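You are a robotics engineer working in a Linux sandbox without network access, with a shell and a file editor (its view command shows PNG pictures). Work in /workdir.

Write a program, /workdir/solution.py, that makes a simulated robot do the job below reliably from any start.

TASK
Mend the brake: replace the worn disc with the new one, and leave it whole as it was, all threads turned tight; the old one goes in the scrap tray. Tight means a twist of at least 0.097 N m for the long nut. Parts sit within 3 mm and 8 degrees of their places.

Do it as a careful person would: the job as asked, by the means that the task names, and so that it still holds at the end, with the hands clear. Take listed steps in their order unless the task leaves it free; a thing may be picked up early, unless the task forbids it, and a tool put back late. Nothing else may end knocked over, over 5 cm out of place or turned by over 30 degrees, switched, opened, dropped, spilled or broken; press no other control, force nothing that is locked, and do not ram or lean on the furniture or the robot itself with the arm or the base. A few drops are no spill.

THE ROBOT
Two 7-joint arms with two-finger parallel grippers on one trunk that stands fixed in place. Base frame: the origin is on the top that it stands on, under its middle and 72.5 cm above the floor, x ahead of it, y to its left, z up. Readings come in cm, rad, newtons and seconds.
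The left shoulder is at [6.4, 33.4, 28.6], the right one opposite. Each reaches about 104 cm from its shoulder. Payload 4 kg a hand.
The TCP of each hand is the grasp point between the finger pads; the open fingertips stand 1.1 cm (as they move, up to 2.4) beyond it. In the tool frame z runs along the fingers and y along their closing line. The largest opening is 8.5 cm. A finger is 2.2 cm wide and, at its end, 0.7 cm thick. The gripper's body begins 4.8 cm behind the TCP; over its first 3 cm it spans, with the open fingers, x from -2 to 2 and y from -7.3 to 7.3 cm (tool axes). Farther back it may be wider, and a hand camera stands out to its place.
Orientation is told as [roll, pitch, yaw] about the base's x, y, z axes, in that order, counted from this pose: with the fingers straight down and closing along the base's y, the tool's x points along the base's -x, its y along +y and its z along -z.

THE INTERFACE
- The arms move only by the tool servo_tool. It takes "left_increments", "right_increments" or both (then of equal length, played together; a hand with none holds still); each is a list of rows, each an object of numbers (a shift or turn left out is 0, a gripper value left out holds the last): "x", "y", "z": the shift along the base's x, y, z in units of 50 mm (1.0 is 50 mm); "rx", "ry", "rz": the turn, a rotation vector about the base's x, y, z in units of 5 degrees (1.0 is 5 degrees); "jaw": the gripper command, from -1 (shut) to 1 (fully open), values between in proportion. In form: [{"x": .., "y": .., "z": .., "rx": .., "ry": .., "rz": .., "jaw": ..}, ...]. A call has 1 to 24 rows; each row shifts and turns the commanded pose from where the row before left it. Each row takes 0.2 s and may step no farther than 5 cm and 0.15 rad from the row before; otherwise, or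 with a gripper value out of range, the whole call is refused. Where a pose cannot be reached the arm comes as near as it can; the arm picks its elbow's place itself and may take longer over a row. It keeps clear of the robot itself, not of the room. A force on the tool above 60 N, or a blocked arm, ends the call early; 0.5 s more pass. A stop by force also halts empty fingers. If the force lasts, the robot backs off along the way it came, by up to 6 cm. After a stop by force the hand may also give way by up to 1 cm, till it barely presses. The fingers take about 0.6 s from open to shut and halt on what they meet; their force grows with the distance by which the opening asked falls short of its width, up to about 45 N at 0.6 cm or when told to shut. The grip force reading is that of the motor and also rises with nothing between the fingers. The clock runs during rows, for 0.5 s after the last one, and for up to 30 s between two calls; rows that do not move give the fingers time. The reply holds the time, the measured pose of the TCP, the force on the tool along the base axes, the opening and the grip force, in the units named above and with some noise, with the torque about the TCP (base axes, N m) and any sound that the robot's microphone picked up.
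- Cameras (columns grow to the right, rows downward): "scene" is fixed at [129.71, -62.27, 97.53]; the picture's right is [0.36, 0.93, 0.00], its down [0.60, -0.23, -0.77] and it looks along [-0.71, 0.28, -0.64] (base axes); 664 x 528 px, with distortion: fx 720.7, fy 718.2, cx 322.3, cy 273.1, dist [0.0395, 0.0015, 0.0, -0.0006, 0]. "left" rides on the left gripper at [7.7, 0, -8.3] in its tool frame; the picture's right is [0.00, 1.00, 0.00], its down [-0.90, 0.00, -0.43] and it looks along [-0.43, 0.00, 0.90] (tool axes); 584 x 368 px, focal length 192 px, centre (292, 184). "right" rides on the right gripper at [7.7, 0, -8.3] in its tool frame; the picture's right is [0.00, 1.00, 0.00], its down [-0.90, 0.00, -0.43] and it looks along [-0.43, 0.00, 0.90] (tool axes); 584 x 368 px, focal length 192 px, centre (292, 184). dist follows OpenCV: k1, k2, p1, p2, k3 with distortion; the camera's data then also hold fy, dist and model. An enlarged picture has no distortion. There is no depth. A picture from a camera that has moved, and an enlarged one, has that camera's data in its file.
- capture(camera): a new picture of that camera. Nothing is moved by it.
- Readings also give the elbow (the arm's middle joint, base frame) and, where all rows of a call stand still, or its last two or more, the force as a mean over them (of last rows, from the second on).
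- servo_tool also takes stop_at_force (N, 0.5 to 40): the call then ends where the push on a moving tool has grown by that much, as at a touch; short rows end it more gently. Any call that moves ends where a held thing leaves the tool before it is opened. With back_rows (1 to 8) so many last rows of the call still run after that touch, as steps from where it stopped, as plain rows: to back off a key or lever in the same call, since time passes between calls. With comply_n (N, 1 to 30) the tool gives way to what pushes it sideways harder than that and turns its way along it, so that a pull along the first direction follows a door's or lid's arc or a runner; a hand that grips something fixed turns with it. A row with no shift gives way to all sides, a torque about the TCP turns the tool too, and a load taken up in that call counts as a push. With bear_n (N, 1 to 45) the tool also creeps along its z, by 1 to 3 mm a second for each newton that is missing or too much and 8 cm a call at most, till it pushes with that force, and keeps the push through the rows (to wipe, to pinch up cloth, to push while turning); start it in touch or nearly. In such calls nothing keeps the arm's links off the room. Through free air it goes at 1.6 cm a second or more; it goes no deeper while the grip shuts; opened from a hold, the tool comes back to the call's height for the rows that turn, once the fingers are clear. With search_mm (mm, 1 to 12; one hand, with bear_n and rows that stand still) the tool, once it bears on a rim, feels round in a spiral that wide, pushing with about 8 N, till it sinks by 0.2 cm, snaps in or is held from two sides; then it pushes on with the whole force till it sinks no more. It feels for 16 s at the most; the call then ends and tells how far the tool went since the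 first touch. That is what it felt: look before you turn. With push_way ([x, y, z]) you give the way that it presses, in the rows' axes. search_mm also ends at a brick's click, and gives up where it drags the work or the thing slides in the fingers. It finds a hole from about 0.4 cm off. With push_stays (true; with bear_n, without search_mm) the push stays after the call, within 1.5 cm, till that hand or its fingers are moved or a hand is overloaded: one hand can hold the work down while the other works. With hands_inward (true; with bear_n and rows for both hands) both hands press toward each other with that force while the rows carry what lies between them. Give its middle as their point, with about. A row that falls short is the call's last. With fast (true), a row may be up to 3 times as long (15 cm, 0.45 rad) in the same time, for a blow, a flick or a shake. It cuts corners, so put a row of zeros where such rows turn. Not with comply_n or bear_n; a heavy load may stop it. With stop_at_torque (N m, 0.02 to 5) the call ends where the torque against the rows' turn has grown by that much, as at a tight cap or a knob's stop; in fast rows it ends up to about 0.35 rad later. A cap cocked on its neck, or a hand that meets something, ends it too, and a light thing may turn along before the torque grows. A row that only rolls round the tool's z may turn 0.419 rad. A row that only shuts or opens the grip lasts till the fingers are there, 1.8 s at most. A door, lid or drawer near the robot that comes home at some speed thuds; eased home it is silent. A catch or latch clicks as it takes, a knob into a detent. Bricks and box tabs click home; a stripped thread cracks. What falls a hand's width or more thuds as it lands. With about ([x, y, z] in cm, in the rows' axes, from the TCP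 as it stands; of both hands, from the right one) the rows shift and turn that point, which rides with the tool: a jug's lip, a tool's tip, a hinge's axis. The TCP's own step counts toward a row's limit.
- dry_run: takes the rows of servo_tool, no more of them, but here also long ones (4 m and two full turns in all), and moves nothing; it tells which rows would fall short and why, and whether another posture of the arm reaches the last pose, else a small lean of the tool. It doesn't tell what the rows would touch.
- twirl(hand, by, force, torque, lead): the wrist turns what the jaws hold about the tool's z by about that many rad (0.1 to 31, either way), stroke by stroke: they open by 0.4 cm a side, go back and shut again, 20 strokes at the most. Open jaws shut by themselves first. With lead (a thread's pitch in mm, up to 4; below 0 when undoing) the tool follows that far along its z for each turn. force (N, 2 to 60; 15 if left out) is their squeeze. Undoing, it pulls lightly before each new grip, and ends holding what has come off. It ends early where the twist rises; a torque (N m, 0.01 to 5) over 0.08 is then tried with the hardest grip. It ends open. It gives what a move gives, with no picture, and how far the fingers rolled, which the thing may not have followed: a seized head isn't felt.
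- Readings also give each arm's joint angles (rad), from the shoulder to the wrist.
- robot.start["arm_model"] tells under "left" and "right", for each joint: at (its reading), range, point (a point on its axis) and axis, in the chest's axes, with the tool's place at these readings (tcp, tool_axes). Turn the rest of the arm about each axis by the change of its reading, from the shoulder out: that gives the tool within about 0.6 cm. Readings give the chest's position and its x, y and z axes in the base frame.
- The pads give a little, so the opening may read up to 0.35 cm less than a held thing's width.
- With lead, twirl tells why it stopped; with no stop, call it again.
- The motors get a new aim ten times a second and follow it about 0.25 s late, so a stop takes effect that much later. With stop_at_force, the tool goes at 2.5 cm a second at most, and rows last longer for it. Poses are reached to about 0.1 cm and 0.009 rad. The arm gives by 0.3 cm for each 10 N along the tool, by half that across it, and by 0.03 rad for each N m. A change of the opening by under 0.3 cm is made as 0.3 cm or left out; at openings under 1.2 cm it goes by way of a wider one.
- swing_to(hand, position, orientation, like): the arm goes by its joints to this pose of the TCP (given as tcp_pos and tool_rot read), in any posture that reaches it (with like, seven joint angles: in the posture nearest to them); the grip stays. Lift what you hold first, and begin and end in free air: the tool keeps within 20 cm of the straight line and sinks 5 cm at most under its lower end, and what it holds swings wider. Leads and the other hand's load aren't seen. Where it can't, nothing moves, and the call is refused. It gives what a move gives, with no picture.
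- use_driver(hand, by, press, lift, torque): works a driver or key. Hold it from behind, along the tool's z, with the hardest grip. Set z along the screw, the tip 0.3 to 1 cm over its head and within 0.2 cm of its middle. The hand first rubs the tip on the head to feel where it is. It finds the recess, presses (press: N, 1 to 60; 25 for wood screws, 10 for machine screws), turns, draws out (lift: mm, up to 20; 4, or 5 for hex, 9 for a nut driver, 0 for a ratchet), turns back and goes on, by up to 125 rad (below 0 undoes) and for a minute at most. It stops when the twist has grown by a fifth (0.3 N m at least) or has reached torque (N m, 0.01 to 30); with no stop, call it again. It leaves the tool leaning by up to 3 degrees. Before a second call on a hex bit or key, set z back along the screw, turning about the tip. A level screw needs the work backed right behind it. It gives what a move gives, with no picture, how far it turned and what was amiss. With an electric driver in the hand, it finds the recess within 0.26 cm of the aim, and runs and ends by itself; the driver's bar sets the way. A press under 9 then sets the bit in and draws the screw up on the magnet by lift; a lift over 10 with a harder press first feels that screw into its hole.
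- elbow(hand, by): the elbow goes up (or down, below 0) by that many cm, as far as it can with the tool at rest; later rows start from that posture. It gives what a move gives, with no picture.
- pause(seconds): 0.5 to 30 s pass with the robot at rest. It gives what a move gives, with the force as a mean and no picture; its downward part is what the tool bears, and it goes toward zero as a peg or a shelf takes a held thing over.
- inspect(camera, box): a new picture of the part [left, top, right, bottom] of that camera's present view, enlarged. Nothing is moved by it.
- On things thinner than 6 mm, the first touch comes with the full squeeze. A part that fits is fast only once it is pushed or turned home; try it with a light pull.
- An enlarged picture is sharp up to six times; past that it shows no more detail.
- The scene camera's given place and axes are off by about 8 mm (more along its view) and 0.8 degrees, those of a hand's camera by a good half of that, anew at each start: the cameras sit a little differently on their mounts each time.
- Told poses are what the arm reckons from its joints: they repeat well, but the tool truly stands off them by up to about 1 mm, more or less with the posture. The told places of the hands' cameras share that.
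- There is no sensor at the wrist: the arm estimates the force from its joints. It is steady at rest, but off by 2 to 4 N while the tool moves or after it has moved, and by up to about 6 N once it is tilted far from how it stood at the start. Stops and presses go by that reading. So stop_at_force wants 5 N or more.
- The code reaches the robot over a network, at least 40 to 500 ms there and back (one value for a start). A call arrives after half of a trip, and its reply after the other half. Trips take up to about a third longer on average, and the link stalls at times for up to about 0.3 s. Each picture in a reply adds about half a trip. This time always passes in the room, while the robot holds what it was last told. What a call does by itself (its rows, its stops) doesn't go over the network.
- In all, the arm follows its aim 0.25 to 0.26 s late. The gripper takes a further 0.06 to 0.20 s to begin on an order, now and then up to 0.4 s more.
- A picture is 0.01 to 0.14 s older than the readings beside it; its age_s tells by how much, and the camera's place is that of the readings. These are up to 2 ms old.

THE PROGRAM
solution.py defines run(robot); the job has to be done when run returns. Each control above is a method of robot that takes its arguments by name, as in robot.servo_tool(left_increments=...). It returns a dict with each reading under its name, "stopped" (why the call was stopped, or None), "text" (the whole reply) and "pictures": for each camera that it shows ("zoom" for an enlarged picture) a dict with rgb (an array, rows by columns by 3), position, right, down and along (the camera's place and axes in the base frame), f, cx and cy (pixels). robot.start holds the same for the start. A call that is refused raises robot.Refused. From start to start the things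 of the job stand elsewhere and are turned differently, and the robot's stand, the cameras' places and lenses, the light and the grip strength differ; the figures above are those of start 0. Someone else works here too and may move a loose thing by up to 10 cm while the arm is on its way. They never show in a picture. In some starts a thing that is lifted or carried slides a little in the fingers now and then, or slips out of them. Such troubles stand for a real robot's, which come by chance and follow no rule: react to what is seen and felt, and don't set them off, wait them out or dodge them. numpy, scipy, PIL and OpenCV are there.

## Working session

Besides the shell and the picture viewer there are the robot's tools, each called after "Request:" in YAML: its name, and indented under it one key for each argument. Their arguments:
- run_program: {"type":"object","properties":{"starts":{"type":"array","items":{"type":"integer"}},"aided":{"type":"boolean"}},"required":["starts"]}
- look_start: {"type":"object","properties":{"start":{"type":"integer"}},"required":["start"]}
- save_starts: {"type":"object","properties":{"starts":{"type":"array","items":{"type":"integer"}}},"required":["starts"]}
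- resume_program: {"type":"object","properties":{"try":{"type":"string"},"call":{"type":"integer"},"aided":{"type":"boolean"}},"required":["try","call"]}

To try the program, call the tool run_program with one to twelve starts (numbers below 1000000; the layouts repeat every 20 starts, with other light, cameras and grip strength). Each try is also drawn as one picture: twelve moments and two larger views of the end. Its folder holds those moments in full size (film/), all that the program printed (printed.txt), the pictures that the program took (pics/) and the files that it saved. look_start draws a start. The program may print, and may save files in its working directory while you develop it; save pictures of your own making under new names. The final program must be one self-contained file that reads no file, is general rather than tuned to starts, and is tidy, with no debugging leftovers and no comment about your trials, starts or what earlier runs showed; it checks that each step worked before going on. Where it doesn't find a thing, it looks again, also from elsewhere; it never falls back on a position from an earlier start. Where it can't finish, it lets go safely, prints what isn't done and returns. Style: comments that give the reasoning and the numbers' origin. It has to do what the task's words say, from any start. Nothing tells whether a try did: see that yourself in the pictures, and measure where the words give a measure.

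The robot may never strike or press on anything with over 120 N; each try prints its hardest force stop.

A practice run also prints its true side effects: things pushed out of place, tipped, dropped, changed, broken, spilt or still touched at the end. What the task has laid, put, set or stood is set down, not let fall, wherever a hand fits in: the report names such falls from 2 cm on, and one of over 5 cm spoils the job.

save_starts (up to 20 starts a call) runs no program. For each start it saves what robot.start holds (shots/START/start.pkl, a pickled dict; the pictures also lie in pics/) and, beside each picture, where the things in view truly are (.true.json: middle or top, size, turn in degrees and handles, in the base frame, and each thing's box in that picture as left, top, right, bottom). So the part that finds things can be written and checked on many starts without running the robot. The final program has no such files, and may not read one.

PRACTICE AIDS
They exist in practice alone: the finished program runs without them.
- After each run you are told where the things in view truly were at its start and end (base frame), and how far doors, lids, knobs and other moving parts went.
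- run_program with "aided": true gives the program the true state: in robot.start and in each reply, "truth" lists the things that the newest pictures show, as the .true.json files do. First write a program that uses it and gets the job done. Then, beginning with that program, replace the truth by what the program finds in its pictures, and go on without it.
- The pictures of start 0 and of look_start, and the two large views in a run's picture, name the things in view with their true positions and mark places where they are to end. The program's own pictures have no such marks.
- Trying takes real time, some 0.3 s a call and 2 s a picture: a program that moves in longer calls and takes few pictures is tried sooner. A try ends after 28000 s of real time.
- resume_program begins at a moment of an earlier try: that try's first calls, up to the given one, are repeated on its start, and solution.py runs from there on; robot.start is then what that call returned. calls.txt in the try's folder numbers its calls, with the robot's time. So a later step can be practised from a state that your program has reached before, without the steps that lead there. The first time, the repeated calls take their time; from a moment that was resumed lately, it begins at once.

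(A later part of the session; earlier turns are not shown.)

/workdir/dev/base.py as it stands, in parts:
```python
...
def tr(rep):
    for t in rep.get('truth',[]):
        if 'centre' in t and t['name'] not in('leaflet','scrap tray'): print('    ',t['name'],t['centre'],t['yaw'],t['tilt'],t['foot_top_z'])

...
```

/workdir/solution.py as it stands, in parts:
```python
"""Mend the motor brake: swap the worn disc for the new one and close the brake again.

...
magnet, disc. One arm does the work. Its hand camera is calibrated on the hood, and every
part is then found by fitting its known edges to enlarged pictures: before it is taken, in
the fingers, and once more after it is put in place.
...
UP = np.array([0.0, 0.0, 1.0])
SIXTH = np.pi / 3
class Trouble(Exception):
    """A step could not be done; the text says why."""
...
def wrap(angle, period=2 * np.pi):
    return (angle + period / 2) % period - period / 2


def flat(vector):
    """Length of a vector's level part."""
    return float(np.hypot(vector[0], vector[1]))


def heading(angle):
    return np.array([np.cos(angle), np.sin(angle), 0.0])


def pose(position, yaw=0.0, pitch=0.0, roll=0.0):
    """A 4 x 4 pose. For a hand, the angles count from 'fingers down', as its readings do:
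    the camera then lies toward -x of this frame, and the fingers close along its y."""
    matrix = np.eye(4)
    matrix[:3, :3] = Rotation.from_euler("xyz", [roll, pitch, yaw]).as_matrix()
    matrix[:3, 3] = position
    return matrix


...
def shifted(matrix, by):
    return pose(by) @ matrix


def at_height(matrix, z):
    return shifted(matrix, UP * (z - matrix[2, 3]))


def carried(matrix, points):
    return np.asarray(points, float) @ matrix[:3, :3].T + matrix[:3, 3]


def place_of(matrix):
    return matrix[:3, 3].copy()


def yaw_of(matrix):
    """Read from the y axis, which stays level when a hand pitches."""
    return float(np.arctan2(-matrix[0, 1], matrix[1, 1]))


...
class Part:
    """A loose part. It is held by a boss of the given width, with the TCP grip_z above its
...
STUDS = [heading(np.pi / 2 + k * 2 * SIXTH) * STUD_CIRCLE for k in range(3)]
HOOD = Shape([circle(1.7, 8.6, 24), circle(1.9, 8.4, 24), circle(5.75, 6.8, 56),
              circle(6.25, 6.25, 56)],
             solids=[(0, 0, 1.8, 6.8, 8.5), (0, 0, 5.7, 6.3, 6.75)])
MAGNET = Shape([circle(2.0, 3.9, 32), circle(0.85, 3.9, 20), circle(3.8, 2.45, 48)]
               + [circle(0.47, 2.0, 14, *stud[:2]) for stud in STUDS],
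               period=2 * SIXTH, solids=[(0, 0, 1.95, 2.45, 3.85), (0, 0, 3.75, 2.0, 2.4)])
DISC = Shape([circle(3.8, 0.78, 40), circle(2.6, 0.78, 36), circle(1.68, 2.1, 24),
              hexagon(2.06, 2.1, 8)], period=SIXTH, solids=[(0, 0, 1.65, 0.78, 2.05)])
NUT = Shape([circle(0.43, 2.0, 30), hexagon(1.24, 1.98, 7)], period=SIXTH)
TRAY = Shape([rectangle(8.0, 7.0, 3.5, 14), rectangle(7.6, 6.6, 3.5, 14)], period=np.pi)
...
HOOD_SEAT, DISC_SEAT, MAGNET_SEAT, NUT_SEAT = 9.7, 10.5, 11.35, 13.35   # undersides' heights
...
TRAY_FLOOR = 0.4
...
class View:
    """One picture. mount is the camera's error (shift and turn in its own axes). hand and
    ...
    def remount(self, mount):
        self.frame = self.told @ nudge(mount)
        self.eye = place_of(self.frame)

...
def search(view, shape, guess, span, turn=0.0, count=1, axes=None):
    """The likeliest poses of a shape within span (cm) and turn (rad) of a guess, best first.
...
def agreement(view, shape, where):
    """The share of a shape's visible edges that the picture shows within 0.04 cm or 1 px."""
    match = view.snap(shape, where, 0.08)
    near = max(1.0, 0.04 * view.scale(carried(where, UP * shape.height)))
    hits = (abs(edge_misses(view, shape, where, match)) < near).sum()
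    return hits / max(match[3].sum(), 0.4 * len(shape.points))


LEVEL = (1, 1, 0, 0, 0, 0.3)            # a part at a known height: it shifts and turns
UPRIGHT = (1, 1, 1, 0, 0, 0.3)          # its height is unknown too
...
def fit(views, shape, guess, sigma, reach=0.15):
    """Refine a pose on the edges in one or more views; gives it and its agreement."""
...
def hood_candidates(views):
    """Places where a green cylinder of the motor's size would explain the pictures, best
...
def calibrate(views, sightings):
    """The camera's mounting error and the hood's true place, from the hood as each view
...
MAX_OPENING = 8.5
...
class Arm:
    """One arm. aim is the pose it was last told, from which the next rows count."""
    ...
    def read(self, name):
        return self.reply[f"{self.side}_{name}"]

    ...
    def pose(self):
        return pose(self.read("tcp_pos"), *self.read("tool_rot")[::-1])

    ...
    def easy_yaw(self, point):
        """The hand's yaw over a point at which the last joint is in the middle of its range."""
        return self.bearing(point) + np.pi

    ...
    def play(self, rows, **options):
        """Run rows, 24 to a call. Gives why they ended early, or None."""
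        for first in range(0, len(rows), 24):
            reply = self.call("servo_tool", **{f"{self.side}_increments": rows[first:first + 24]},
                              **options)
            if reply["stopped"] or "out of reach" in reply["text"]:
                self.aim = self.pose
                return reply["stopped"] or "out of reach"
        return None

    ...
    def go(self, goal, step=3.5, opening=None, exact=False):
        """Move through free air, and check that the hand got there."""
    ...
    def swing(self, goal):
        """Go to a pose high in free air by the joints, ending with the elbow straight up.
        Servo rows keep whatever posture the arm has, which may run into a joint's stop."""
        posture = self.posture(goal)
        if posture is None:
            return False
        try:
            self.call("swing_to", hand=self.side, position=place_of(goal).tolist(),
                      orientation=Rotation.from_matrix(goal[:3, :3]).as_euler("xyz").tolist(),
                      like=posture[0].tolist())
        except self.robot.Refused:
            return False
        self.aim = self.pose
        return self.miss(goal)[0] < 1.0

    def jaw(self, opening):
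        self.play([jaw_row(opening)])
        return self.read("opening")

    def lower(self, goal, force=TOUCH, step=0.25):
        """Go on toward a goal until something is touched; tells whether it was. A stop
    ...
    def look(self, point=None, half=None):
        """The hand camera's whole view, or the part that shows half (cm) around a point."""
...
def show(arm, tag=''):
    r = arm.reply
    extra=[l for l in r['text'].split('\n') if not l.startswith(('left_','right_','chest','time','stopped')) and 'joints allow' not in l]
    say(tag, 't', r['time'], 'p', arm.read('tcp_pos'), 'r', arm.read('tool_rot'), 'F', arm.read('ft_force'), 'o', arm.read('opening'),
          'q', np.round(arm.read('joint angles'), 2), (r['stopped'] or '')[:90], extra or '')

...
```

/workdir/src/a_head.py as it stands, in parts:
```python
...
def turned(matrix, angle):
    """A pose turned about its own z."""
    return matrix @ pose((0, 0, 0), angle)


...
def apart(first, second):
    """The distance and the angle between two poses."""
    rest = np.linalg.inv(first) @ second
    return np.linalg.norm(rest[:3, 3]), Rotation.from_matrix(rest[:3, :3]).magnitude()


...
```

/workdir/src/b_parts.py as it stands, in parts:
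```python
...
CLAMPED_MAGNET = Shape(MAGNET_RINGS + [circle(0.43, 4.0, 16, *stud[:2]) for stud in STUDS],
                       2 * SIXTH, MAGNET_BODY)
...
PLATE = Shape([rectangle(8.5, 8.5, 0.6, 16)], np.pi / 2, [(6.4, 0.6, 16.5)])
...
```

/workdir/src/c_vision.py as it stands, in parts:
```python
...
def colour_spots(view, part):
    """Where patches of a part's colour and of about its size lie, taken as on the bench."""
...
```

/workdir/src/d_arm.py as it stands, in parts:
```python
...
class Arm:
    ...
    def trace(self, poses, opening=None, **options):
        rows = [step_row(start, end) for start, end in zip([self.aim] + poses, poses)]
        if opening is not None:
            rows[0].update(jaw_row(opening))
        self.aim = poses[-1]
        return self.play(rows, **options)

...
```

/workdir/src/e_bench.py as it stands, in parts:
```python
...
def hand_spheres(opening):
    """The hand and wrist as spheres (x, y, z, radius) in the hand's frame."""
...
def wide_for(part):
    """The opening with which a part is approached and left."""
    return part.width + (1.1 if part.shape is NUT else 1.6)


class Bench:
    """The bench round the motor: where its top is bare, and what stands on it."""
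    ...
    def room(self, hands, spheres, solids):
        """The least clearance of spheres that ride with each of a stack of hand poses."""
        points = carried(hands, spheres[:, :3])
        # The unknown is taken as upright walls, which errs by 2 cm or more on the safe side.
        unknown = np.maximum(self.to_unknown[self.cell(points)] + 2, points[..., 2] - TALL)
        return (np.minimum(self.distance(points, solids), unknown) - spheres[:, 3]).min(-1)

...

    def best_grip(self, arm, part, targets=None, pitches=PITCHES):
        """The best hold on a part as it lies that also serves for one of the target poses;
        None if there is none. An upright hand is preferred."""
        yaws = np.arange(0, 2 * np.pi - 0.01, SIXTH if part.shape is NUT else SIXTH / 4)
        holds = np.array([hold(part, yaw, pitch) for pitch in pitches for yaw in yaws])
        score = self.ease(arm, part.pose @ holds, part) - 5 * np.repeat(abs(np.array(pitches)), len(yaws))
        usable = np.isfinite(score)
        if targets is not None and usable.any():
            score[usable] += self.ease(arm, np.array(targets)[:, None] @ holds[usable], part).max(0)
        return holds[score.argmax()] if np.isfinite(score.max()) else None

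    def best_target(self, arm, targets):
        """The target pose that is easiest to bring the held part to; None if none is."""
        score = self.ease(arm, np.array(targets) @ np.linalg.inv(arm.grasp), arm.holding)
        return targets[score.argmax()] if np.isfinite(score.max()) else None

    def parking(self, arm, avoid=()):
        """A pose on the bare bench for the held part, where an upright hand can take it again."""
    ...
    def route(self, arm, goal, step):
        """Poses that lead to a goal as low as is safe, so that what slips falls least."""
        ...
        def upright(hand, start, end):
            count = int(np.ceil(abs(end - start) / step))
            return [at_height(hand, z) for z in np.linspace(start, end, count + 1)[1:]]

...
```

```bash
cd /workdir && cat > src/f_job.py <<'E'
# ---------------------------------------------------------------- the job

HIGH = 38.0             # TCP height for overviews and swings: 10 cm over the leaflet
SEEN = 0.55             # agreement; true sightings reach 0.7 to 1, chance ones stay under 0.5
IN_HAND = (0.5, 0.03, 0.5, 0.005, 0.2, 0.02)    # between flat pads a part can slide and pitch
THREAD_PITCH = 1.25     # mm
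TORQUE = 0.2            # N m; twice the 0.097 asked for


class Job:
    def __init__(self, robot):
        self.robot = robot
        self.arms = [Arm(robot, side) for side in ("left", "right")]
        self.arm = self.bench = None
        self.hood = Part("hood", HOOD, "green", 3.8, 9.45)
        self.nuts = [Part(f"long nut {k}", NUT, "yellow", 1.3, 3.25) for k in (1, 2, 3)]
        self.magnet = Part("magnet", MAGNET, None, 4.0, 5.05)
        self.worn = Part("worn disc", DISC, None, 3.4, 3.3)
        self.new = Part("new disc", DISC, "yellow", 3.4, 3.3)
        self.tray = Part("scrap tray", TRAY, "red")
        self.things = [self.hood, *self.nuts, self.magnet, self.worn, self.new, self.tray]

    def steps(self):
        return ([("find the motor", self.survey)]
                + [(f"take off the {part.name}", lambda part=part: self.take_off(part))
                   for part in (self.hood, *self.nuts, self.magnet)]
                + [("put the worn disc in the scrap tray", self.scrap)]
                + [(f"fit the {part.name}", lambda part=part: self.put_on(part))
                   for part in (self.new, self.magnet, *self.nuts, self.hood)])

    # Finding the motor and mapping the bench

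    def survey(self):
        views = [View(picture) for picture in self.robot.start["pictures"].values()]
        for place in hood_candidates(views)[:3]:
            if self.visit(place):
                return
        raise Trouble("the motor is not to be seen")

    def rest(self, arm, motor):
        """Lift the spare arm out of the way. It keeps its bearing, where the air is known to
        be free, or turns to nearly straight ahead if that is farther from the motor."""
        bearings = (arm.bearing(place_of(arm.pose)), -np.sign(arm.shoulder[1]) * np.radians(10))
        bearing = max(bearings, key=lambda angle: abs(wrap(angle - arm.bearing(motor))))
        goal = pose(arm.shoulder * [1, 1, 0] + heading(bearing) * 40 + UP * 46, bearing + np.pi)
        arm.rise(HIGH)
        if not arm.swing(goal):
            arm.go(goal)

    def visit(self, place):
        """Look for the hood at a place; if it is there, calibrate on it and map the bench."""
        # 42 cm out lies the middle of the ring in which a hand can work upright.
        arm, spare = sorted(self.arms, key=lambda arm: abs(flat(place - arm.shoulder) - 42))
        self.arm, yaw = arm, arm.easy_yaw(place)
        self.rest(spare, place)
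        arm.rise(HIGH)
        if not arm.swing(pose(place + UP * HIGH, yaw)):
            arm.go(pose(place + UP * HIGH, yaw))
        views, sightings, overviews = [], [], []

        def sight_hood(half, span):
            # Uncalibrated, the hood may seem a centimetre too high or too low.
            views.append(arm.look(place + UP * 15, half))
            where, score = locate(views[-1], HOOD, pose(place + UP * HOOD_SEAT), span,
                                  sigma=UPRIGHT, count=1, heights=np.arange(-1.6, 1.7, 0.4))
            sightings.append(where)
            return score > SEEN

        if not sight_hood(14, 6):
            return False
        place = place_of(sightings[0]) * [1, 1, 0]
        arm.go(pose(place + UP * HIGH, yaw - 1.3))
        overviews.append(arm.look())
        for turn, z, back in ((-1.3, 25, 0), (0, 28, 6), (1.3, 24, 0)):
            arm.go(pose(place + UP * z + heading(yaw + turn) * back, yaw + turn))
            if not sight_hood(9, 2.5):
                del views[-1], sightings[-1]
        arm.rise(HIGH)
        overviews.append(arm.look())
        mount, hood, score = calibrate(views, sightings)
        if len(views) < 3 or score < SEEN:
            return False
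        arm.mount = mount
        for view in views + overviews:
            view.remount(mount)
        self.mount(self.hood, hood)
        plate, _ = locate(views[0], PLATE, at_height(hood, 0), 0.3)
        for part in (self.new, self.tray):
            self.spot(part, overviews, place, 55)
        self.bench = Bench(plate, overviews, self.things, [arm.shoulder for arm in self.arms])
        return True

    @staticmethod
    def mount(part, where):
        part.pose = part.seat = where
        part.mounted = True

    def uncover(self, shape, z):
        """The pose of what has come to light on the motor's axis."""
        arm, axis = self.arm, self.bench.motor
        for turn in (0.0, 1.0, -1.0):
            self.travel(pose(axis + UP * 21.5, arm.easy_yaw(axis) + turn), MAX_OPENING)
            view = arm.look(axis + UP * (z + 2), 6)
            where, score = locate(view, shape, pose(axis + UP * z), 0.3)
            if score > SEEN:
                return where, view
        raise Trouble("the brake doesn't look as in the leaflet")

    def find_clamp(self):
        magnet, view = self.uncover(CLAMPED_MAGNET, MAGNET_SEAT)
        self.mount(self.magnet, magnet)
        self.bench.studs = list(carried(magnet, STUDS))
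        for nut, stud in zip(self.nuts, self.bench.studs):
            self.mount(nut, locate(view, NUT, at_height(pose(stud), NUT_SEAT), 0.15)[0])

    # Finding loose things

    def spot(self, part, views, near, span):
        """Look for a thing on the bench within span (cm) of a point. Tells if it was found."""
        best = (SEEN, None)
        others = [thing for thing in self.things
                  if thing is not part and thing.pose is not None and thing.shape is part.shape]
        for view in views:
            if part.colour:
                starts = colour_spots(view, part)
            else:
                starts = [place_of(start) for start in
                          search(view, part.shape, pose(near * [1, 1, 0]), span, np.pi, count=5)]
            for start in starts:
                if flat(start - near) > 1.5 * span or any(
                        flat(start - place_of(other.pose)) < 1.5 * part.shape.radius + 0.5 for other in others):
                    continue
                guess = pose(start, 0.0 if part.pose is None else yaw_of(part.pose))
                where, _ = locate(view, part.shape, guess, 0.8 + 0.2 * part.shape.radius, count=2)
                if part.shape is TRAY:      # it may be cut off in one view, and then fits two ways
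                    where, _ = fit(views, TRAY, where, LEVEL, 0.3)
                score = agreement(view, part.shape, where)
                best = max(best, (score, where), key=lambda result: result[0])
        if best[1] is not None:
            part.pose = best[1]
        return best[1] is not None

    def sight(self, part, span=1.0):
        """Look closely at a thing where it should be; if it is there, its pose is updated."""
        arm, shape = self.arm, part.shape
        view = arm.look(carried(part.pose, UP * shape.height), shape.radius + span + 0.5)
        if arm.holding:
            view.screens = [(arm.holding.shape, arm.pose @ arm.grasp)]
        where, score = locate(view, shape, part.pose, span)
        if score > SEEN:
            part.pose = where
        return score > SEEN

    def hunt(self, part):
        """Find a thing that isn't where it was: from above that place, then from elsewhere."""
        arm = self.arm
        last = self.bench.motor if part.pose is None else place_of(part.pose) * [1, 1, 0]
        for z, aside, turn, span in ((24, 0, 0, 13), (30, 10, 1, 20), (30, -10, -1, 20),
                                     (HIGH, 22, 1, 35), (HIGH, -22, -1, 35)):
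            bearing = arm.bearing(last)
            point = last + heading(bearing + np.pi / 2) * aside
            reach = np.clip(flat(point - arm.shoulder), 30, 58)
            point = arm.shoulder * [1, 1, 0] + heading(arm.bearing(point)) * reach
            hand = pose(point + UP * z, arm.easy_yaw(point) + turn)
            if self.bench.room(hand[None], hand_spheres(MAX_OPENING), self.bench.stand)[0] < 1:
                continue
            self.travel(hand)
            view = arm.look(last, span)
            if arm.holding:
                view.screens = [(arm.holding.shape, arm.pose @ arm.grasp)]
            if self.spot(part, [view], last, span):
                return
        raise Trouble(f"the {part.name} is not to be seen")

    # Handling

    def travel(self, goal, opening=None):
        arm = self.arm
        for attempt in range(3):
            why = arm.trace(self.bench.route(arm, goal, 2.5), opening)
            if not why:
                return arm.go(goal) if apart(goal, arm.pose)[0] > 0.2 else None
        raise Trouble(f"the way is blocked: {why}")

    def pick(self, part, targets=None, pitches=PITCHES):
        """Grip a part so that it can be brought to one of the targets. Tells if it can be."""
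        arm = self.arm
        if part.pose is None:
            self.hunt(part)
        for attempt in range(6):
            grip = self.bench.best_grip(arm, part, targets, pitches)
            if grip is None:
                return False
            planned = part.pose @ grip
            self.travel(shifted(planned, UP * HOVER), wide_for(part))
            if not self.sight(part, 0.3 if part.mounted else 1.2):
                if not part.mounted:
                    self.hunt(part)
                continue
            hand = part.pose @ grip
            distance, angle = apart(planned, hand)
            if distance > 0.6 or angle > 0.2:
                continue
            arm.go(shifted(hand, UP * 3.0), exact=True)
            arm.lower(hand, step=0.5)
            if apart(hand, arm.pose)[0] < 0.25 and abs(arm.jaw(0) - part.width) < 0.2:
                arm.holding, arm.grasp = part, np.linalg.inv(arm.pose) @ part.pose
                arm.grasp[1, 3] = 0.0           # the fingers centre it
                if part.mounted:
                    part.seat = arm.pose @ arm.grasp
                return True
            arm.jaw(wide_for(part))
            arm.rise(hand[2, 3] + HOVER)
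        raise Trouble(f"the {part.name} could not be gripped")

    def check_grasp(self):
        """See how the held part lies in the fingers, and note it if it has slid."""
        arm, shape = self.arm, self.arm.holding.shape
        expected, pads = arm.pose @ arm.grasp, arm.pose @ pose(UP * -1.7)
        view = arm.look(carried(expected, UP * shape.height * 0.8), shape.radius + 1)
        where, score = fit([view], shape, expected, IN_HAND, anchor=pads)
        if score < 0.7:
            for pitch in np.radians(np.arange(-30, 31, 6)):
                guess = pads @ pose((0, 0, 0), 0, pitch) @ np.linalg.inv(pads) @ expected
                for start in search(view, shape, guess, 1.2, axes=pads[:3, [0, 2]].T):
                    where, score = max((where, score), fit([view], shape, start, IN_HAND, anchor=pads),
                                       key=lambda result: result[1])
        distance, angle = apart(expected, where)
        self.note = (distance, angle, score, np.linalg.inv(arm.pose) @ where)
        if score > SEEN and (distance > 0.15 or angle > 0.04):
            arm.grasp = np.linalg.inv(arm.pose) @ where

    def lift(self):
        """Draw the held part straight up: off the motor, or just clear of the bench."""
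        arm, part = self.arm, self.arm.holding
        rise = 16.0 - (arm.pose @ arm.grasp)[2, 3] if part.mounted else 1.5
        arm.go(shifted(arm.aim, UP * max(rise, 1.0)), step=0.6)
        part.mounted = False
        self.check_grasp()

    def let_go(self):
        arm, part = self.arm, self.arm.holding
        part.pose, arm.holding = arm.pose @ arm.grasp, None
        arm.jaw(wide_for(part))
        arm.aim = arm.pose
        arm.go(shifted(arm.aim, UP * HOVER), step=1.5)

    def set_down(self, target):
        """Stand the held part at a pose and let go of it. Tells if it came to rest there."""
        arm, part = self.arm, self.arm.holding
        self.travel(shifted(target, UP * 1.5) @ np.linalg.inv(arm.grasp))
        self.check_grasp()
        hand = target @ np.linalg.inv(arm.grasp)
        arm.go(shifted(hand, UP * 0.8))
        if arm.lower(shifted(hand, UP * -0.7), step=0.2) and abs(arm.z - hand[2, 3]) < 0.35:
            self.let_go()
            part.pose = target
            return True
        arm.go(shifted(hand, UP * 2.0), step=1.0)
        return False

    def park(self):
        part, tried = self.arm.holding, []
        for attempt in range(4):
            spot = self.bench.parking(self.arm, tried)
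            if self.set_down(spot):
                if not self.sight(part):
                    self.hunt(part)
                return
            tried.append(place_of(spot))
        raise Trouble(f"the {part.name} could not be set down")

    def take(self, part, targets, pitches=PITCHES):
        """Pick up a part with a hold that serves at a target; if there is none as it lies,
        move it to an easier place first."""
        for attempt in range(3):
            if self.pick(part, targets, pitches):
                return self.lift()
            if not self.pick(part):
                break
            self.lift()
            self.park()
        raise Trouble(f"the {part.name} is out of reach")

    # Taking apart

    def take_off(self, part):
        if part.seat is None:
            self.find_clamp()
        if not self.pick(part, pitches=[0.0]):
            raise Trouble(f"the {part.name} is out of reach")
        if part.shape is NUT:
            self.unscrew(part)
        self.lift()
        self.park()

    def twirl(self, **arguments):
        arm = self.arm
        nut, arm.holding = arm.holding, None        # the fingers open between strokes
        reply = arm.call("twirl", hand=arm.side, **arguments)
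        arm.aim = arm.pose
        if arm.read("opening") < nut.width + 0.3:
            arm.holding = nut
        return reply["stopped"] or ""

    def unscrew(self, nut):
        # The thread is six turns long, and a call makes about three.
        for attempt in range(6):
            self.arm.holding = nut
            if "come off" in self.twirl(by=-31, lead=-THREAD_PITCH) and self.arm.holding:
                self.arm.grasp = pose(UP * -nut.grip_z)
                return
        raise Trouble(f"the {nut.name} does not come off")

    def tray_places(self):
        """Poses on the tray's floor at which the disc keeps 1.2 cm from the walls, middle first."""
        return [self.tray.pose @ pose((x, y, TRAY_FLOOR), k * SIXTH / 4)
                for x, y in ((0, 0), (2.2, 0), (-2.2, 0), (0, 1.2), (0, -1.2)) for k in range(24)]

    def scrap(self):
        arm = self.arm
        self.mount(self.worn, self.uncover(DISC, DISC_SEAT)[0])
        if self.tray.pose is None:
            self.hunt(self.tray)
        self.take(self.worn, self.tray_places())
        self.new.seat = self.worn.seat
        for attempt in range(4):
            target = self.bench.best_target(arm, self.tray_places())
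            before = self.tray.pose
            self.travel(shifted(target, UP * 8) @ np.linalg.inv(arm.grasp))
            if not self.sight(self.tray, 2.0):
                self.hunt(self.tray)
            elif apart(before, self.tray.pose)[0] < 1.0:
                if self.set_down(self.tray.pose @ np.linalg.inv(before) @ target):
                    if self.sight(self.worn):
                        return
        raise Trouble("the worn disc is not in the tray")

    # Putting together

    def put_on(self, part):
        arm = self.arm
        # Hexagons go on any of six ways; hood and magnet go back just as they were.
        ways = 6 if part.shape.period == SIXTH else 1
        targets = [turned(part.seat, k * SIXTH) for k in range(ways)]
        self.take(part, targets, pitches=[0.0])
        target = self.bench.best_target(arm, targets)
        self.travel(at_height(target, 17.0) @ np.linalg.inv(arm.grasp))
        self.check_grasp()
        hand = target @ np.linalg.inv(arm.grasp)
        arm.go(at_height(target, 15.6) @ np.linalg.inv(arm.grasp), exact=True)
        rest = 0.75 if part.shape is NUT else 0.0
        arm.lower(shifted(hand, UP * (rest - 0.3)), step=0.3)
        if arm.z - hand[2, 3] - rest > 0.12 or part is self.hood:
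            arm.play([{}, {}], bear_n=35 if part is self.hood else 10, search_mm=4)
            arm.aim = arm.pose
        if arm.z - hand[2, 3] - rest > 0.12:
            raise Trouble(f"the {part.name} does not go home")
        if part.shape is NUT:
            self.tighten(part)
        self.let_go()
        part.pose, part.mounted = target, True
        if not self.sight(part, 0.3):
            raise Trouble(f"the {part.name} is not in its place")

    def tighten(self, nut):
        arm = self.arm
        for attempt in range(6):
            arm.holding = nut
            if self.twirl(by=31, lead=THREAD_PITCH, torque=TORQUE):
                break
        arm.holding = nut
        arm.jaw(0)


def run(robot):
    job = Job(robot)
    steps = job.steps()
    for index, (name, step) in enumerate(steps):
        try:
            step()
        except Trouble as trouble:
            print(f"Stopped: {trouble}. Not done: " + "; ".join(name for name, _ in steps[index:]))
            break
    job.arm.rise(30)
E
cat > dev/hooks.py <<'E'


# ======== development hooks
import pickle as _pk, time as _time, sys as _sys
np.set_printoptions(precision=3, suppress=True, linewidth=200)
LOG = []
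_logf = open('log.txt', 'w')
def say(*a):
    print(*a, file=_logf, flush=True)
_truth = {}
def _note_truth(reply):
    """Tell how the things in view moved."""
    out = []
    for t in reply.get('truth') or []:
        if 'centre' in t and t['name'] != 'leaflet':
            out.append((t['name'].split()[-1] if t['name'] != 'new disc' else 'new', tuple(t['centre']), t['yaw'], t['tilt']))
    new = [o for o in out if o not in _truth]
    for o in out: _truth[o] = 1
    return new
_look = Arm.look
def _logged_look(self, point=None, half=None):
    v = _look(self, point, half)
    p = dict(v.picture); p['rgb'] = cv2.imencode('.png', v.rgb)[1].tobytes()
    LOG.append(dict(picture=p, mount=self.mount.copy(), hand=v.hand, opening=v.opening, side=self.side,
                    holding=self.holding and self.holding.name, grasp=None if self.grasp is None else self.grasp.copy(),
                    truth=_last.get('truth'), where=_sys._getframe(1).f_code.co_name, time=self.reply['time'], point=point))
    say('   look', len(LOG) - 1, LOG[-1]['where'], _note_truth(_last) or '')
    return v
Arm.look = _logged_look
_last = {}
_count = [0]
class _Spy:
    def __init__(self, robot): self._r = robot
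    def __getattr__(self, name):
        f = getattr(self._r, name)
        if name in ('start', 'Refused') or not callable(f): return f
        def call(**kw):
            _count[0] += 1
            try: r = f(**kw)
            except Exception as e:
                say('  REFUSED', name, str(e)[:300]); raise
            _last.clear(); _last.update(r)
            if name not in ('capture', 'inspect', 'dry_run'):
                side = kw.get('hand') or ('left' if 'left_increments' in kw else 'right')
                if name == 'pause': side = _JOB[0].arm.side
                g = lambda k: r[f'{side}_{k}']
                rows = kw.get(f'{side}_increments', [])
                opts = {k: v for k, v in kw.items() if 'increments' not in k and k not in ('hand', 'position', 'orientation', 'like')}
                extra = [l[:150] for l in r['text'].split('\n') if not l.startswith(('left_', 'right_', 'chest', 'time', 'stopped')) and 'joints allow' not in l and l != r['stopped']]
                fr = _sys._getframe(1); names = []
                while fr and len(names) < 6:
                    if fr.f_code.co_name not in ('call', 'play', 'trace', '<lambda>', 'run', '<module>', 'wrapped') and fr.f_code.co_filename.endswith('solution.py'): names.append(fr.f_code.co_name)
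                    fr = fr.f_back
                say(f"  #{_count[0]} {r['time']:.0f}s {'<'.join(names[:3])} n{len(rows)} {opts or ''} p{g('tcp_pos')} r{g('tool_rot')} F{g('ft_force')} o{g('opening')} q{np.round(g('joint angles'), 1).tolist()}".replace(', ', ','), (r['stopped'] or '')[:120], extra or '')
            return r
        return call
def _fmt(x):
    if isinstance(x, Part): return x.name
    if isinstance(x, np.ndarray) and x.shape == (4, 4):
        return f"{np.round(place_of(x), 2).tolist()}@{np.degrees(Rotation.from_matrix(x[:3, :3]).as_euler('xyz'))[::-1].round(1).tolist()}".replace(', ', ',')
    if isinstance(x, (tuple, list)): return '(' + ','.join(_fmt(y) for y in x[:4]) + ')'
    if isinstance(x, (float, np.floating)): return f'{x:.2f}'
    if isinstance(x, (bool, np.bool_, str, int)) or x is None: return str(x)
    return '.'
def _watch(cls, name, after=None):
    f = getattr(cls, name)
    def wrapped(self, *a, **k):
        t = _time.process_time()
        try: r = f(self, *a, **k)
        except Trouble as e:
            say(' TROUBLE in', name, e); raise
        say(f' {name}({",".join(_fmt(x) for x in a[:2] if isinstance(x, (Part, str)))}) -> {_fmt(r)}', after(self, *a) if after else '')
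        return r
    setattr(cls, name, wrapped)
_locate = locate
def locate(view, shape, guess, *a, **k):
    r = _locate(view, shape, guess, *a, **k)
    if _sys._getframe(1).f_code.co_name not in ('spot',): say('     locate', _fmt(r))
    return r
_JOB = []
_init = Job.__init__
def _job_init(self, robot):
    _init(self, robot); _JOB.append(self)
Job.__init__ = _job_init
for _n in ('visit', 'pick', 'set_down', 'take_off', 'scrap', 'put_on'): _watch(Job, _n)
_watch(Job, 'spot', lambda s, p, *a: _fmt(p.pose))
_watch(Job, 'hunt', lambda s, p: _fmt(p.pose))
_watch(Job, 'check_grasp', lambda s: _fmt(getattr(s, 'note', None)) + ' grasp ' + _fmt(s.arm.grasp))
for _n in ('best_grip', 'best_target', 'parking'): _watch(Bench, _n)
_run = run
def run(robot):
    try: _run(_Spy(robot))
    finally:
        _pk.dump(LOG, open('log.pkl', 'wb'))
        say('cpu', _time.process_time())
E
cat > build.sh <<'E'
#!/bin/bash
# build.sh [dev]: joins the modules into solution.py
cd /workdir
if [ "$1" = dev ]; then cat src/*.py dev/hooks.py $2 > solution.py; else cat src/*.py > solution.py; fi
python3 -m py_compile solution.py && rm -rf __pycache__; wc -l solution.py; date
E
chmod +x build.sh; ./build.sh dev
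```

```text
1404 solution.py
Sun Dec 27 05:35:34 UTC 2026
```

Request:
run_program:
  starts: [0,5,11,8]
  aided: true

```text
start 0: the program ran to its end; ended at 1079 s after 207 calls; force stops 0; side effects: bk nut1 is still touched; picture: runs/015_start0/film.png
truly, at the start (base frame, cm): new disc middle [20.6, -31.5, 1.1], turned -94.0 degrees; brake hood middle [35.0, -18.0, 14.0], turned 0.0 degrees; scrap tray top [65.0, -18.7, 0.4], turned -8.0 degrees; leaflet middle [38.6, 8.5, 13.3], turned 10.0 degrees; scrap tray middle [65.0, -18.7, 1.8], turned -8.0 degrees
truly, at the end (base frame, cm): new disc middle [35.0, -18.0, 11.6], turned 60.0 degrees; brake magnet middle [35.1, -17.0, 13.3], turned 0.0 degrees; long nut middle [35.0, -13.0, 14.3], turned 157.0 degrees; long nut middle [30.7, -20.5, 27.6], turned 180.0 degrees; long nut middle [53.0, -10.8, 1.0], turned -179.0 degrees; brake hood middle [51.0, -32.8, 4.3], turned -34.0 degrees; worn disc middle [67.5, -19.0, 1.5], turned -22.0 degrees; scrap tray top [65.0, -18.7, 0.4], turned -8.0 degrees; leaflet middle [38.6, 8.5, 13.3], turned 10.0 degrees
Stopped: the long nut 2 does not go home. Not done: fit the long nut 2; fit the long nut 3; fit the hood

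start 5: the program ran to its end; ended at 1536 s after 245 calls; force stops 0; side effects: none; picture: runs/015_start5/film.png
truly, at the start (base frame, cm): new disc middle [34.4, -28.5, 1.1], turned 52.0 degrees; brake hood middle [55.0, -18.0, 14.0], turned 0.0 degrees; scrap tray top [88.9, -16.1, 0.4], turned 7.0 degrees; leaflet middle [60.1, 17.5, 13.3], turned 12.0 degrees
truly, at the end (base frame, cm): new disc middle [55.0, -18.0, 11.6], turned 119.0 degrees; brake hood middle [55.0, -18.0, 14.0], turned 1.0 degrees; worn disc middle [86.7, -16.3, 1.5], turned -21.0 degrees; scrap tray top [88.9, -16.0, 0.4], turned 7.0 degrees; leaflet middle [60.1, 17.5, 13.3], turned 12.0 degrees; scrap tray middle [88.9, -16.0, 1.8], turned 7.0 degrees

start 11: the program crashed; ended at 510 s after 68 calls; force stops 0; side effects: bk nut0 is still touched; picture: runs/015_start11/film.png
truly, at the start (base frame, cm): new disc middle [23.2, -34.0, 1.1], turned -131.0 degrees; brake hood middle [13.0, -15.0, 14.0], turned 90.0 degrees; scrap tray top [16.6, 12.6, 0.4], turned 96.0 degrees
truly, at the end (base frame, cm): new disc middle [23.2, -34.0, 1.1], turned -131.0 degrees; brake magnet middle [12.0, -15.0, 13.3], turned 90.0 degrees; long nut middle [2.6, -17.6, 16.1], turned 63.0 degrees; long nut middle [15.5, -19.3, 14.4], turned 90.0 degrees; long nut middle [27.0, -19.1, 1.0], turned -30.0 degrees; brake hood middle [26.9, -2.1, 4.3], turned 123.0 degrees; worn disc middle [13.0, -15.0, 11.6], turned 90.0 degrees; scrap tray top [16.6, 12.6, 0.4], turned 96.0 degrees; leaflet middle [-22.3, -24.8, 13.3], turned 83.0 degrees; scrap tray middle [16.6, 12.6, 1.8], turned 96.0 degrees
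Stopped: the way is blocked: out of reach. Not done: take off the long nut 2; take off the long nut 3; take off the magnet; put the worn disc in the scrap tray; fit the new disc; fit the magnet; fit the long nut 1; fit the long nut 2; fit the long nut 3; fit the hood
Traceback (most recent call last):
  File "solution.py", line 1401, in run
    try: _run(_Spy(robot))
         ~~~~^^^^^^^^^^^^^
  File "solution.py", line 1309, in run
    job.arm.rise(30)
    ~~~~~~~~~~~~^^^^
  File "solution.py", line 627, in rise
    self.go(at_height(self.aim, z), step)
    ~~~~~~~^^^^^^^^^^^^^^^^^^^^^^^^^^^^^^
  File "solution.py", line 623, in go
    raise Trouble(f"the {self.side} hand stopped {distance:.1f} cm short: {why}")
<run_path>.Trouble: the left hand stopped 11.7 cm short: out of reach

start 8: the program ran to its end; ended at 1532 s after 249 calls; force stops 0; side effects: none; picture: runs/015_start8/film.png
truly, at the start (base frame, cm): new disc middle [22.0, -29.5, 1.1], turned 73.0 degrees; brake hood middle [45.0, -18.0, 14.0], turned 0.0 degrees; scrap tray top [72.0, -16.4, 0.4], turned 12.0 degrees; leaflet middle [41.6, 4.9, 13.3], turned -3.0 degrees
truly, at the end (base frame, cm): new disc middle [45.0, -18.0, 11.6], turned 119.0 degrees; brake hood middle [45.0, -18.0, 14.1], turned 1.0 degrees; worn disc middle [72.1, -16.5, 1.5], turned -17.0 degrees; scrap tray top [72.0, -16.4, 0.4], turned 12.0 degrees; leaflet middle [41.6, 4.9, 13.3], turned -3.0 degrees; scrap tray middle [72.0, -16.4, 1.8], turned 12.0 degrees
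```

```bash
cd /workdir && cut -c1-330 runs/015_start8/log.txt | sed -n '22,100p'
```

```text
 spot(scrap tray) -> True [71.96,-16.47,0.0]@[12.7,0.0,0.0]
 visit() -> True 
 best_grip(hood) -> [0.0,0.0,9.45]@[-165.0,0.0,0.0] 
  #16 40s travel<pick<take_off n14  p[45.02,-18.03,24.14] r[0.0,-0.005,-2.875] F[-0.4,1.3,0.1] o5.4 q[0.3,0.3,-0.0,1.7,0.0,1.1,-0.1]  
   look 6 sight 
     locate ([45.01,-18.04,9.7]@[0.0,0.0,0.0],0.92)
  #18 41s go<pick<take_off n1  p[45.01,-18.06,22.16] r[0.0,-0.007,-2.875] F[-1.1,1.2,0.0] o5.4 q[0.3,0.3,-0.0,1.7,0.0,1.1,-0.1]  
  #19 43s lower<pick<take_off n8 {'stop_at_force': 6.0} p[45.03,-18.04,19.17] r[0.0,-0.005,-2.874] F[-0.9,1.4,0.6] o5.4 q[0.3,0.4,-0.0,1.8,0.0,1.0,-0.1]  
  #20 45s jaw<pick<take_off n1  p[45.02,-17.99,19.2] r[-0.002,-0.005,-2.873] F[-1.0,1.3,0.2] o3.76 q[0.3,0.4,-0.0,1.8,0.0,1.0,-0.1]  
 pick(hood) -> True 
  #21 48s go<lift<take_off n13  p[45.06,-18.12,25.44] r[-0.002,-0.005,-2.874] F[-0.7,0.7,-2.8] o3.76 q[0.3,0.3,-0.0,1.7,0.0,1.2,-0.1]  ['heard: pop']
   look 7 check_grasp [('hood', (45.0, -18.1, 20.2), 0.0, 0)]
 check_grasp() -> None (0.07,0.00,0.89,[0.01,0.05,-9.49]@[164.6,-0.2,-0.1]) grasp [-0.03,0.0,-9.5]@[164.6,-0.3,-0.0]
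 parking() -> [29.12,-13.2,0.0]@[0.0,0.0,0.0] 
  #23 53s travel<set_down<park n17  p[29.13,-13.24,11.04] r[0.0,-0.007,-2.866] F[-1.0,1.0,-4.2] o3.76 q[0.6,0.3,-0.1,2.2,0.1,0.6,-0.5]  
   look 8 check_grasp [('hood', (29.1, -13.2, 5.9), 0.0, 0)]
 check_grasp() -> None (0.06,0.00,0.90,[-0.02,0.06,-9.5]@[164.6,-0.2,-0.1]) grasp [-0.03,0.0,-9.5]@[164.6,-0.3,-0.0]
  #25 54s go<set_down<park n1  p[29.09,-13.26,10.28] r[0.002,-0.007,-2.866] F[-0.8,1.3,-4.6] o3.76 q[0.6,0.4,-0.1,2.2,0.1,0.6,-0.5]  
  #26 56s lower<set_down<park n10 {'stop_at_force': 6.0} p[29.16,-13.22,9.52] r[0.0,-0.007,-2.866] F[-1.3,1.0,-3.5] o3.76 q[0.6,0.4,-0.1,2.3,0.1,0.5,-0.5] stopped in row 8 (right hand): the force on the tool changed by as much as was asked; the commanded pose now lies on the 
  #27 58s lower<set_down<park n6 {'stop_at_force': 6.0} p[29.19,-13.19,9.49] r[0.0,-0.007,-2.866] F[-1.7,1.3,-3.4] o3.76 q[0.6,0.4,-0.1,2.3,0.1,0.5,-0.5] stopped in row 4 (right hand): the force on the tool changed by as much as was asked; the commanded pose now lies on the 
  #28 59s jaw<let_go<set_down n1  p[29.17,-13.21,9.49] r[0.0,-0.007,-2.875] F[-2.3,1.8,-2.9] o5.4 q[0.6,0.4,-0.1,2.3,0.1,0.5,-0.5]  
  #29 61s go<let_go<set_down n6  p[29.13,-13.22,14.49] r[0.0,-0.007,-2.875] F[0.4,1.2,1.1] o5.4 q[0.6,0.3,-0.1,2.2,0.0,0.7,-0.5]  
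 set_down() -> True 
   look 9 sight [('hood', (29.2, -13.2, 4.3), 0.0, 0)]
     locate ([29.17,-13.26,0.0]@[0.0,0.0,0.0],0.93)
 take_off(hood) -> None 
  #31 64s travel<uncover<find_clamp n11  p[45.14,-18.3,21.45] r[-0.005,-0.002,-2.781] F[-0.9,0.6,-0.9] o8.47 q[0.3,0.4,-0.1,1.7,0.0,1.1,-0.0]  
   look 10 uncover [('magnet', (45.0, -17.0, 13.3), 0.0, 0), ('nut', (45.0, -13.0, 14.4), 0.0, 0), ('nut', (40.7, -20.5, 14.4), 0.0, 0), ('nut', (49.3, -20.5, 14.4), 0.0, 0), ('disc', (45.0, -18.0, 11.6), 0.0, 0)]
     locate ([45.03,-18.05,11.35]@[-0.2,0.0,0.0],0.84)
     locate ([45.04,-13.07,13.35]@[1.4,0.0,0.0],0.85)
     locate ([40.72,-20.53,13.35]@[0.5,0.0,0.0],0.82)
     locate ([49.36,-20.53,13.35]@[2.0,0.0,0.0],0.88)
 best_grip(long nut 1) -> [0.0,0.0,3.25]@[120.0,0.0,0.0] 
  #33 69s travel<pick<take_off n15  p[45.01,-13.04,21.67] r[-0.005,-0.002,2.124] F[-0.4,0.6,-1.7] o2.39 q[0.6,0.4,0.2,1.7,-0.1,1.1,-1.4]  
   look 11 sight 
     locate ([45.02,-13.05,13.35]@[-0.1,0.0,0.0],0.88)
  #35 70s go<pick<take_off n1  p[44.97,-13.08,19.64] r[0.0,0.003,2.101] F[-1.6,2.2,-0.5] o2.39 q[0.6,0.4,0.2,1.7,-0.1,1.0,-1.4]  
  #36 72s lower<pick<take_off n8 {'stop_at_force': 6.0} p[45.0,-13.04,16.67] r[0.0,0.003,2.101] F[-0.9,0.3,-0.7] o2.39 q[0.6,0.5,0.2,1.8,-0.1,0.9,-1.4]  
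  #37 74s jaw<pick<take_off n1  p[45.02,-13.04,16.67] r[-0.002,0.004,2.093] F[-0.7,1.0,-1.0] o1.27 q[0.6,0.5,0.2,1.8,-0.1,0.9,-1.4]  
 pick(long nut 1) -> True 
  #38 149s twirl<unscrew<take_off n0 {'by': -31,'lead': -1.25} p[44.97,-13.06,17.05] r[0.007,-0.003,1.042] F[0.2,3.4,-1.1] o1.99 q[-0.2,0.8,-1.2,1.7,0.8,1.2,3.0]  ['fingers rolled: -17.802', 'strokes: 6']
  #39 216s twirl<unscrew<take_off n0 {'by': -31,'lead': -1.25} p[45.02,-12.97,17.38] r[0.007,0.007,1.04] F[1.0,0.0,-2.1] o1.99 q[-0.2,0.8,-1.2,1.7,0.8,1.2,3.0]  ['fingers rolled: -12.566', 'strokes: 5']
  #40 266s twirl<unscrew<take_off n0 {'by': -31,'lead': -1.25} p[45.04,-13.0,18.11] r[0.0,0.011,1.042] F[-2.3,2.0,-2.7] o1.27 q[-0.2,0.8,-1.3,1.7,0.8,1.3,2.9] it has come off its thread and is still held ['fingers rolled: -9.425', 'strokes: 4']
  #41 267s go<lift<take_off n2  p[45.02,-12.98,19.21] r[0.0,0.011,1.042] F[-1.3,2.1,-2.8] o1.27 q[-0.3,0.8,-1.3,1.7,0.8,1.3,3.0]  
   look 12 check_grasp [('nut', (45.0, -13.0, 16.8), 120.0, 1)]
 check_grasp() -> None (0.25,0.02,0.94,[0.05,-0.02,-3.5]@[-0.2,0.6,0.7]) grasp [0.05,-0.02,-3.5]@[-0.2,0.6,0.7]
 parking() -> [59.12,-22.2,0.0]@[180.0,0.0,0.0] 
  #43 273s travel<set_down<park n24  p[55.21,-18.75,17.11] r[-0.004,-0.007,-1.901] F[-1.3,1.1,-0.3] o1.27 q[-0.0,0.7,-0.5,1.5,0.4,1.1,0.7]  
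  #44 276s travel<set_down<park n11  p[59.19,-22.18,4.96] r[-0.009,-0.014,-3.135] F[-1.3,1.4,-1.1] o1.27 q[0.1,0.8,-0.2,1.5,0.1,0.9,-0.3]  
   look 13 check_grasp [('nut', (59.2, -22.2, 2.6), -119.0, 1)]
 check_grasp() -> None (0.12,0.01,0.90,[-0.0,0.07,-3.47]@[0.1,0.9,0.5]) grasp [0.05,-0.02,-3.5]@[-0.2,0.6,0.7]
  #46 277s go<set_down<park n1  p[59.22,-22.26,4.22] r[-0.01,-0.012,-3.134] F[0.0,1.8,-0.9] o1.27 q[0.1,0.9,-0.2,1.5,0.1,0.8,-0.3]  
  #47 279s lower<set_down<park n10 {'stop_at_force': 6.0} p[59.2,-22.24,3.42] r[-0.011,-0.014,-3.133] F[-0.8,0.6,-1.0] o1.27 q[0.1,0.9,-0.2,1.5,0.2,0.8,-0.3] stopped in row 9 (right hand): the force on the tool changed by as much as was asked; the commanded pose now lies on the 
  #48 281s lower<set_down<park n6 {'stop_at_force': 6.0} p[59.24,-22.23,3.42] r[-0.01,-0.012,3.142] F[-0.7,1.0,-0.5] o1.27 q[0.1,0.9,-0.2,1.5,0.1,0.8,-0.3] stopped in row 5 (right hand): the force on the tool changed by as much as was asked; the commanded pose now lies on the 
  #49 282s jaw<let_go<set_down n1  p[59.24,-22.22,3.41] r[-0.01,-0.012,3.142] F[-0.5,1.0,-1.0] o2.39 q[0.1,0.9,-0.2,1.5,0.1,0.8,-0.3]  
  #50 284s go<let_go<set_down n6  p[59.19,-22.22,8.45] r[-0.011,-0.009,3.14] F[-0.3,-0.7,-2.5] o2.39 q[0.1,0.8,-0.2,1.4,0.1,0.9,-0.3]  
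 set_down() -> True 
   look 14 sight [('nut', (59.2, -22.2, 1.0), -120.0, 0)]
     locate ([59.25,-22.23,0.0]@[-179.7,0.0,0.0],0.92)
 take_off(long nut 1) -> None 
 best_grip(long nut 2) -> [0.0,0.0,3.25]@[180.0,0.0,0.0] 
  #52 289s travel<pick<take_off n14  p[40.57,-20.51,21.63] r[-0.007,0.005,-3.133] F[-0.1,1.3,-1.5] o2.39 q[0.2,0.3,-0.2,1.9,0.1,1.0,-0.4]  
   look 15 sight 
     locate ([40.75,-20.54,13.35]@[-1.9,0.0,0.0],0.90)
  #54 290s go<pick<take_off n1  p[40.64,-20.56,19.58] r[-0.005,0.0,3.112] F[-1.3,0.9,-2.1] o2.39 q[0.2,0.3,-0.2,1.9,0.1,0.9,-0.4]  
  #55 291s go<pick<take_off n1  p[40.81,-20.57,19.64] r[0.003,0.003,3.105] F[-1.7,0.5,-2.3] o2.39 q[0.2,0.3,-0.2,1.9,0.1,0.9,-0.5]  
  #56 293s lower<pick<take_off n8 {'stop_at_force': 6.0} p[40.82,-20.52,16.62] r[0.002,0.003,3.105] F[-1.5,-0.3,-1.3] o2.39 q[0.2,0.3,-0.2,2.0,0.1,0.8,-0.5]  
  #57 294s jaw<pick<take_off n1  p[40.8,-20.5,16.61] r[0.002,0.003,3.105] F[-0.8,0.9,-1.3] o1.31 q[0.2,0.3,-0.2,2.0,0.1,0.8,-0.5]  
 pick(long nut 2) -> True 
  #58 371s twirl<unscrew<take_off n0 {'by': -31,'lead': -1.25} p[40.66,-20.49,16.99] r[-0.002,-0.009,1.173] F[-1.9,0.9,-1.6] o2.13 q[-0.5,0.8,-1.5,1.9,0.9,1.2,3.1]  ['fingers rolled: -16.93', 'strokes: 6']
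  #59 438s twirl<unscrew<take_off n0 {'by': -31,'lead': -1.25} p[40.65,-20.5,17.3] r[0.002,-0.008,1.171] F[-0.6,2.6,-1.0] o2.13 q[-0.5,0.8,-1.5,1.9,0.9,1.2,3.1]  ['fingers rolled: -12.566', 'strokes: 5']
  #60 502s twirl<unscrew<take_off n0 {'by': -31,'lead': -1.25} p[40.65,-20.57,18.01] r[0.009,-0.009,1.173] F[-0.1,1.8,-1.3] o1.31 q[-0.5,0.9,-1.6,1.9,0.9,1.3,3.0] it has come off its thread and is still held ['fingers rolled: -12.566', 'strokes: 5']
  #61 503s go<lift<take_off n5  p[40.63,-20.57,19.27] r[0.009,-0.007,1.173] F[-0.9,1.4,-2.4] o1.31 q[-0.5,1.0,-1.7,1.9,1.0,1.5,2.9]  
   look 16 check_grasp [('nut', (40.6, -20.5, 16.9), -113.0, 1)]
 check_grasp() -> None (0.15,0.01,0.92,[-0.07,-0.03,-3.38]@[0.7,0.4,0.1]) grasp [-0.0,-0.0,-3.25]@[0.0,0.0,0.0]
 parking() -> [49.12,-32.2,0.0]@[120.0,0.0,0.0] 
  #63 509s travel<set_down<park n24  p[45.72,-26.32,19.31] r[0.003,-0.004,-1.77] F[-2.1,3.1,-1.7] o1.31 q[-0.5,0.5,-1.0,1.8,0.5,1.1,0.7]  
  #64 514s travel<set_down<park n20  p[49.04,-32.16,4.71] r[0.002,0.005,2.094] F[-1.2,2.9,-1.8] o1.31 q[-0.1,0.7,-0.2,1.9,0.2,0.6,-1.2]  
   look 17 check_grasp [('nut', (49.1, -32.2, 2.3), -60.0, 1)]
```

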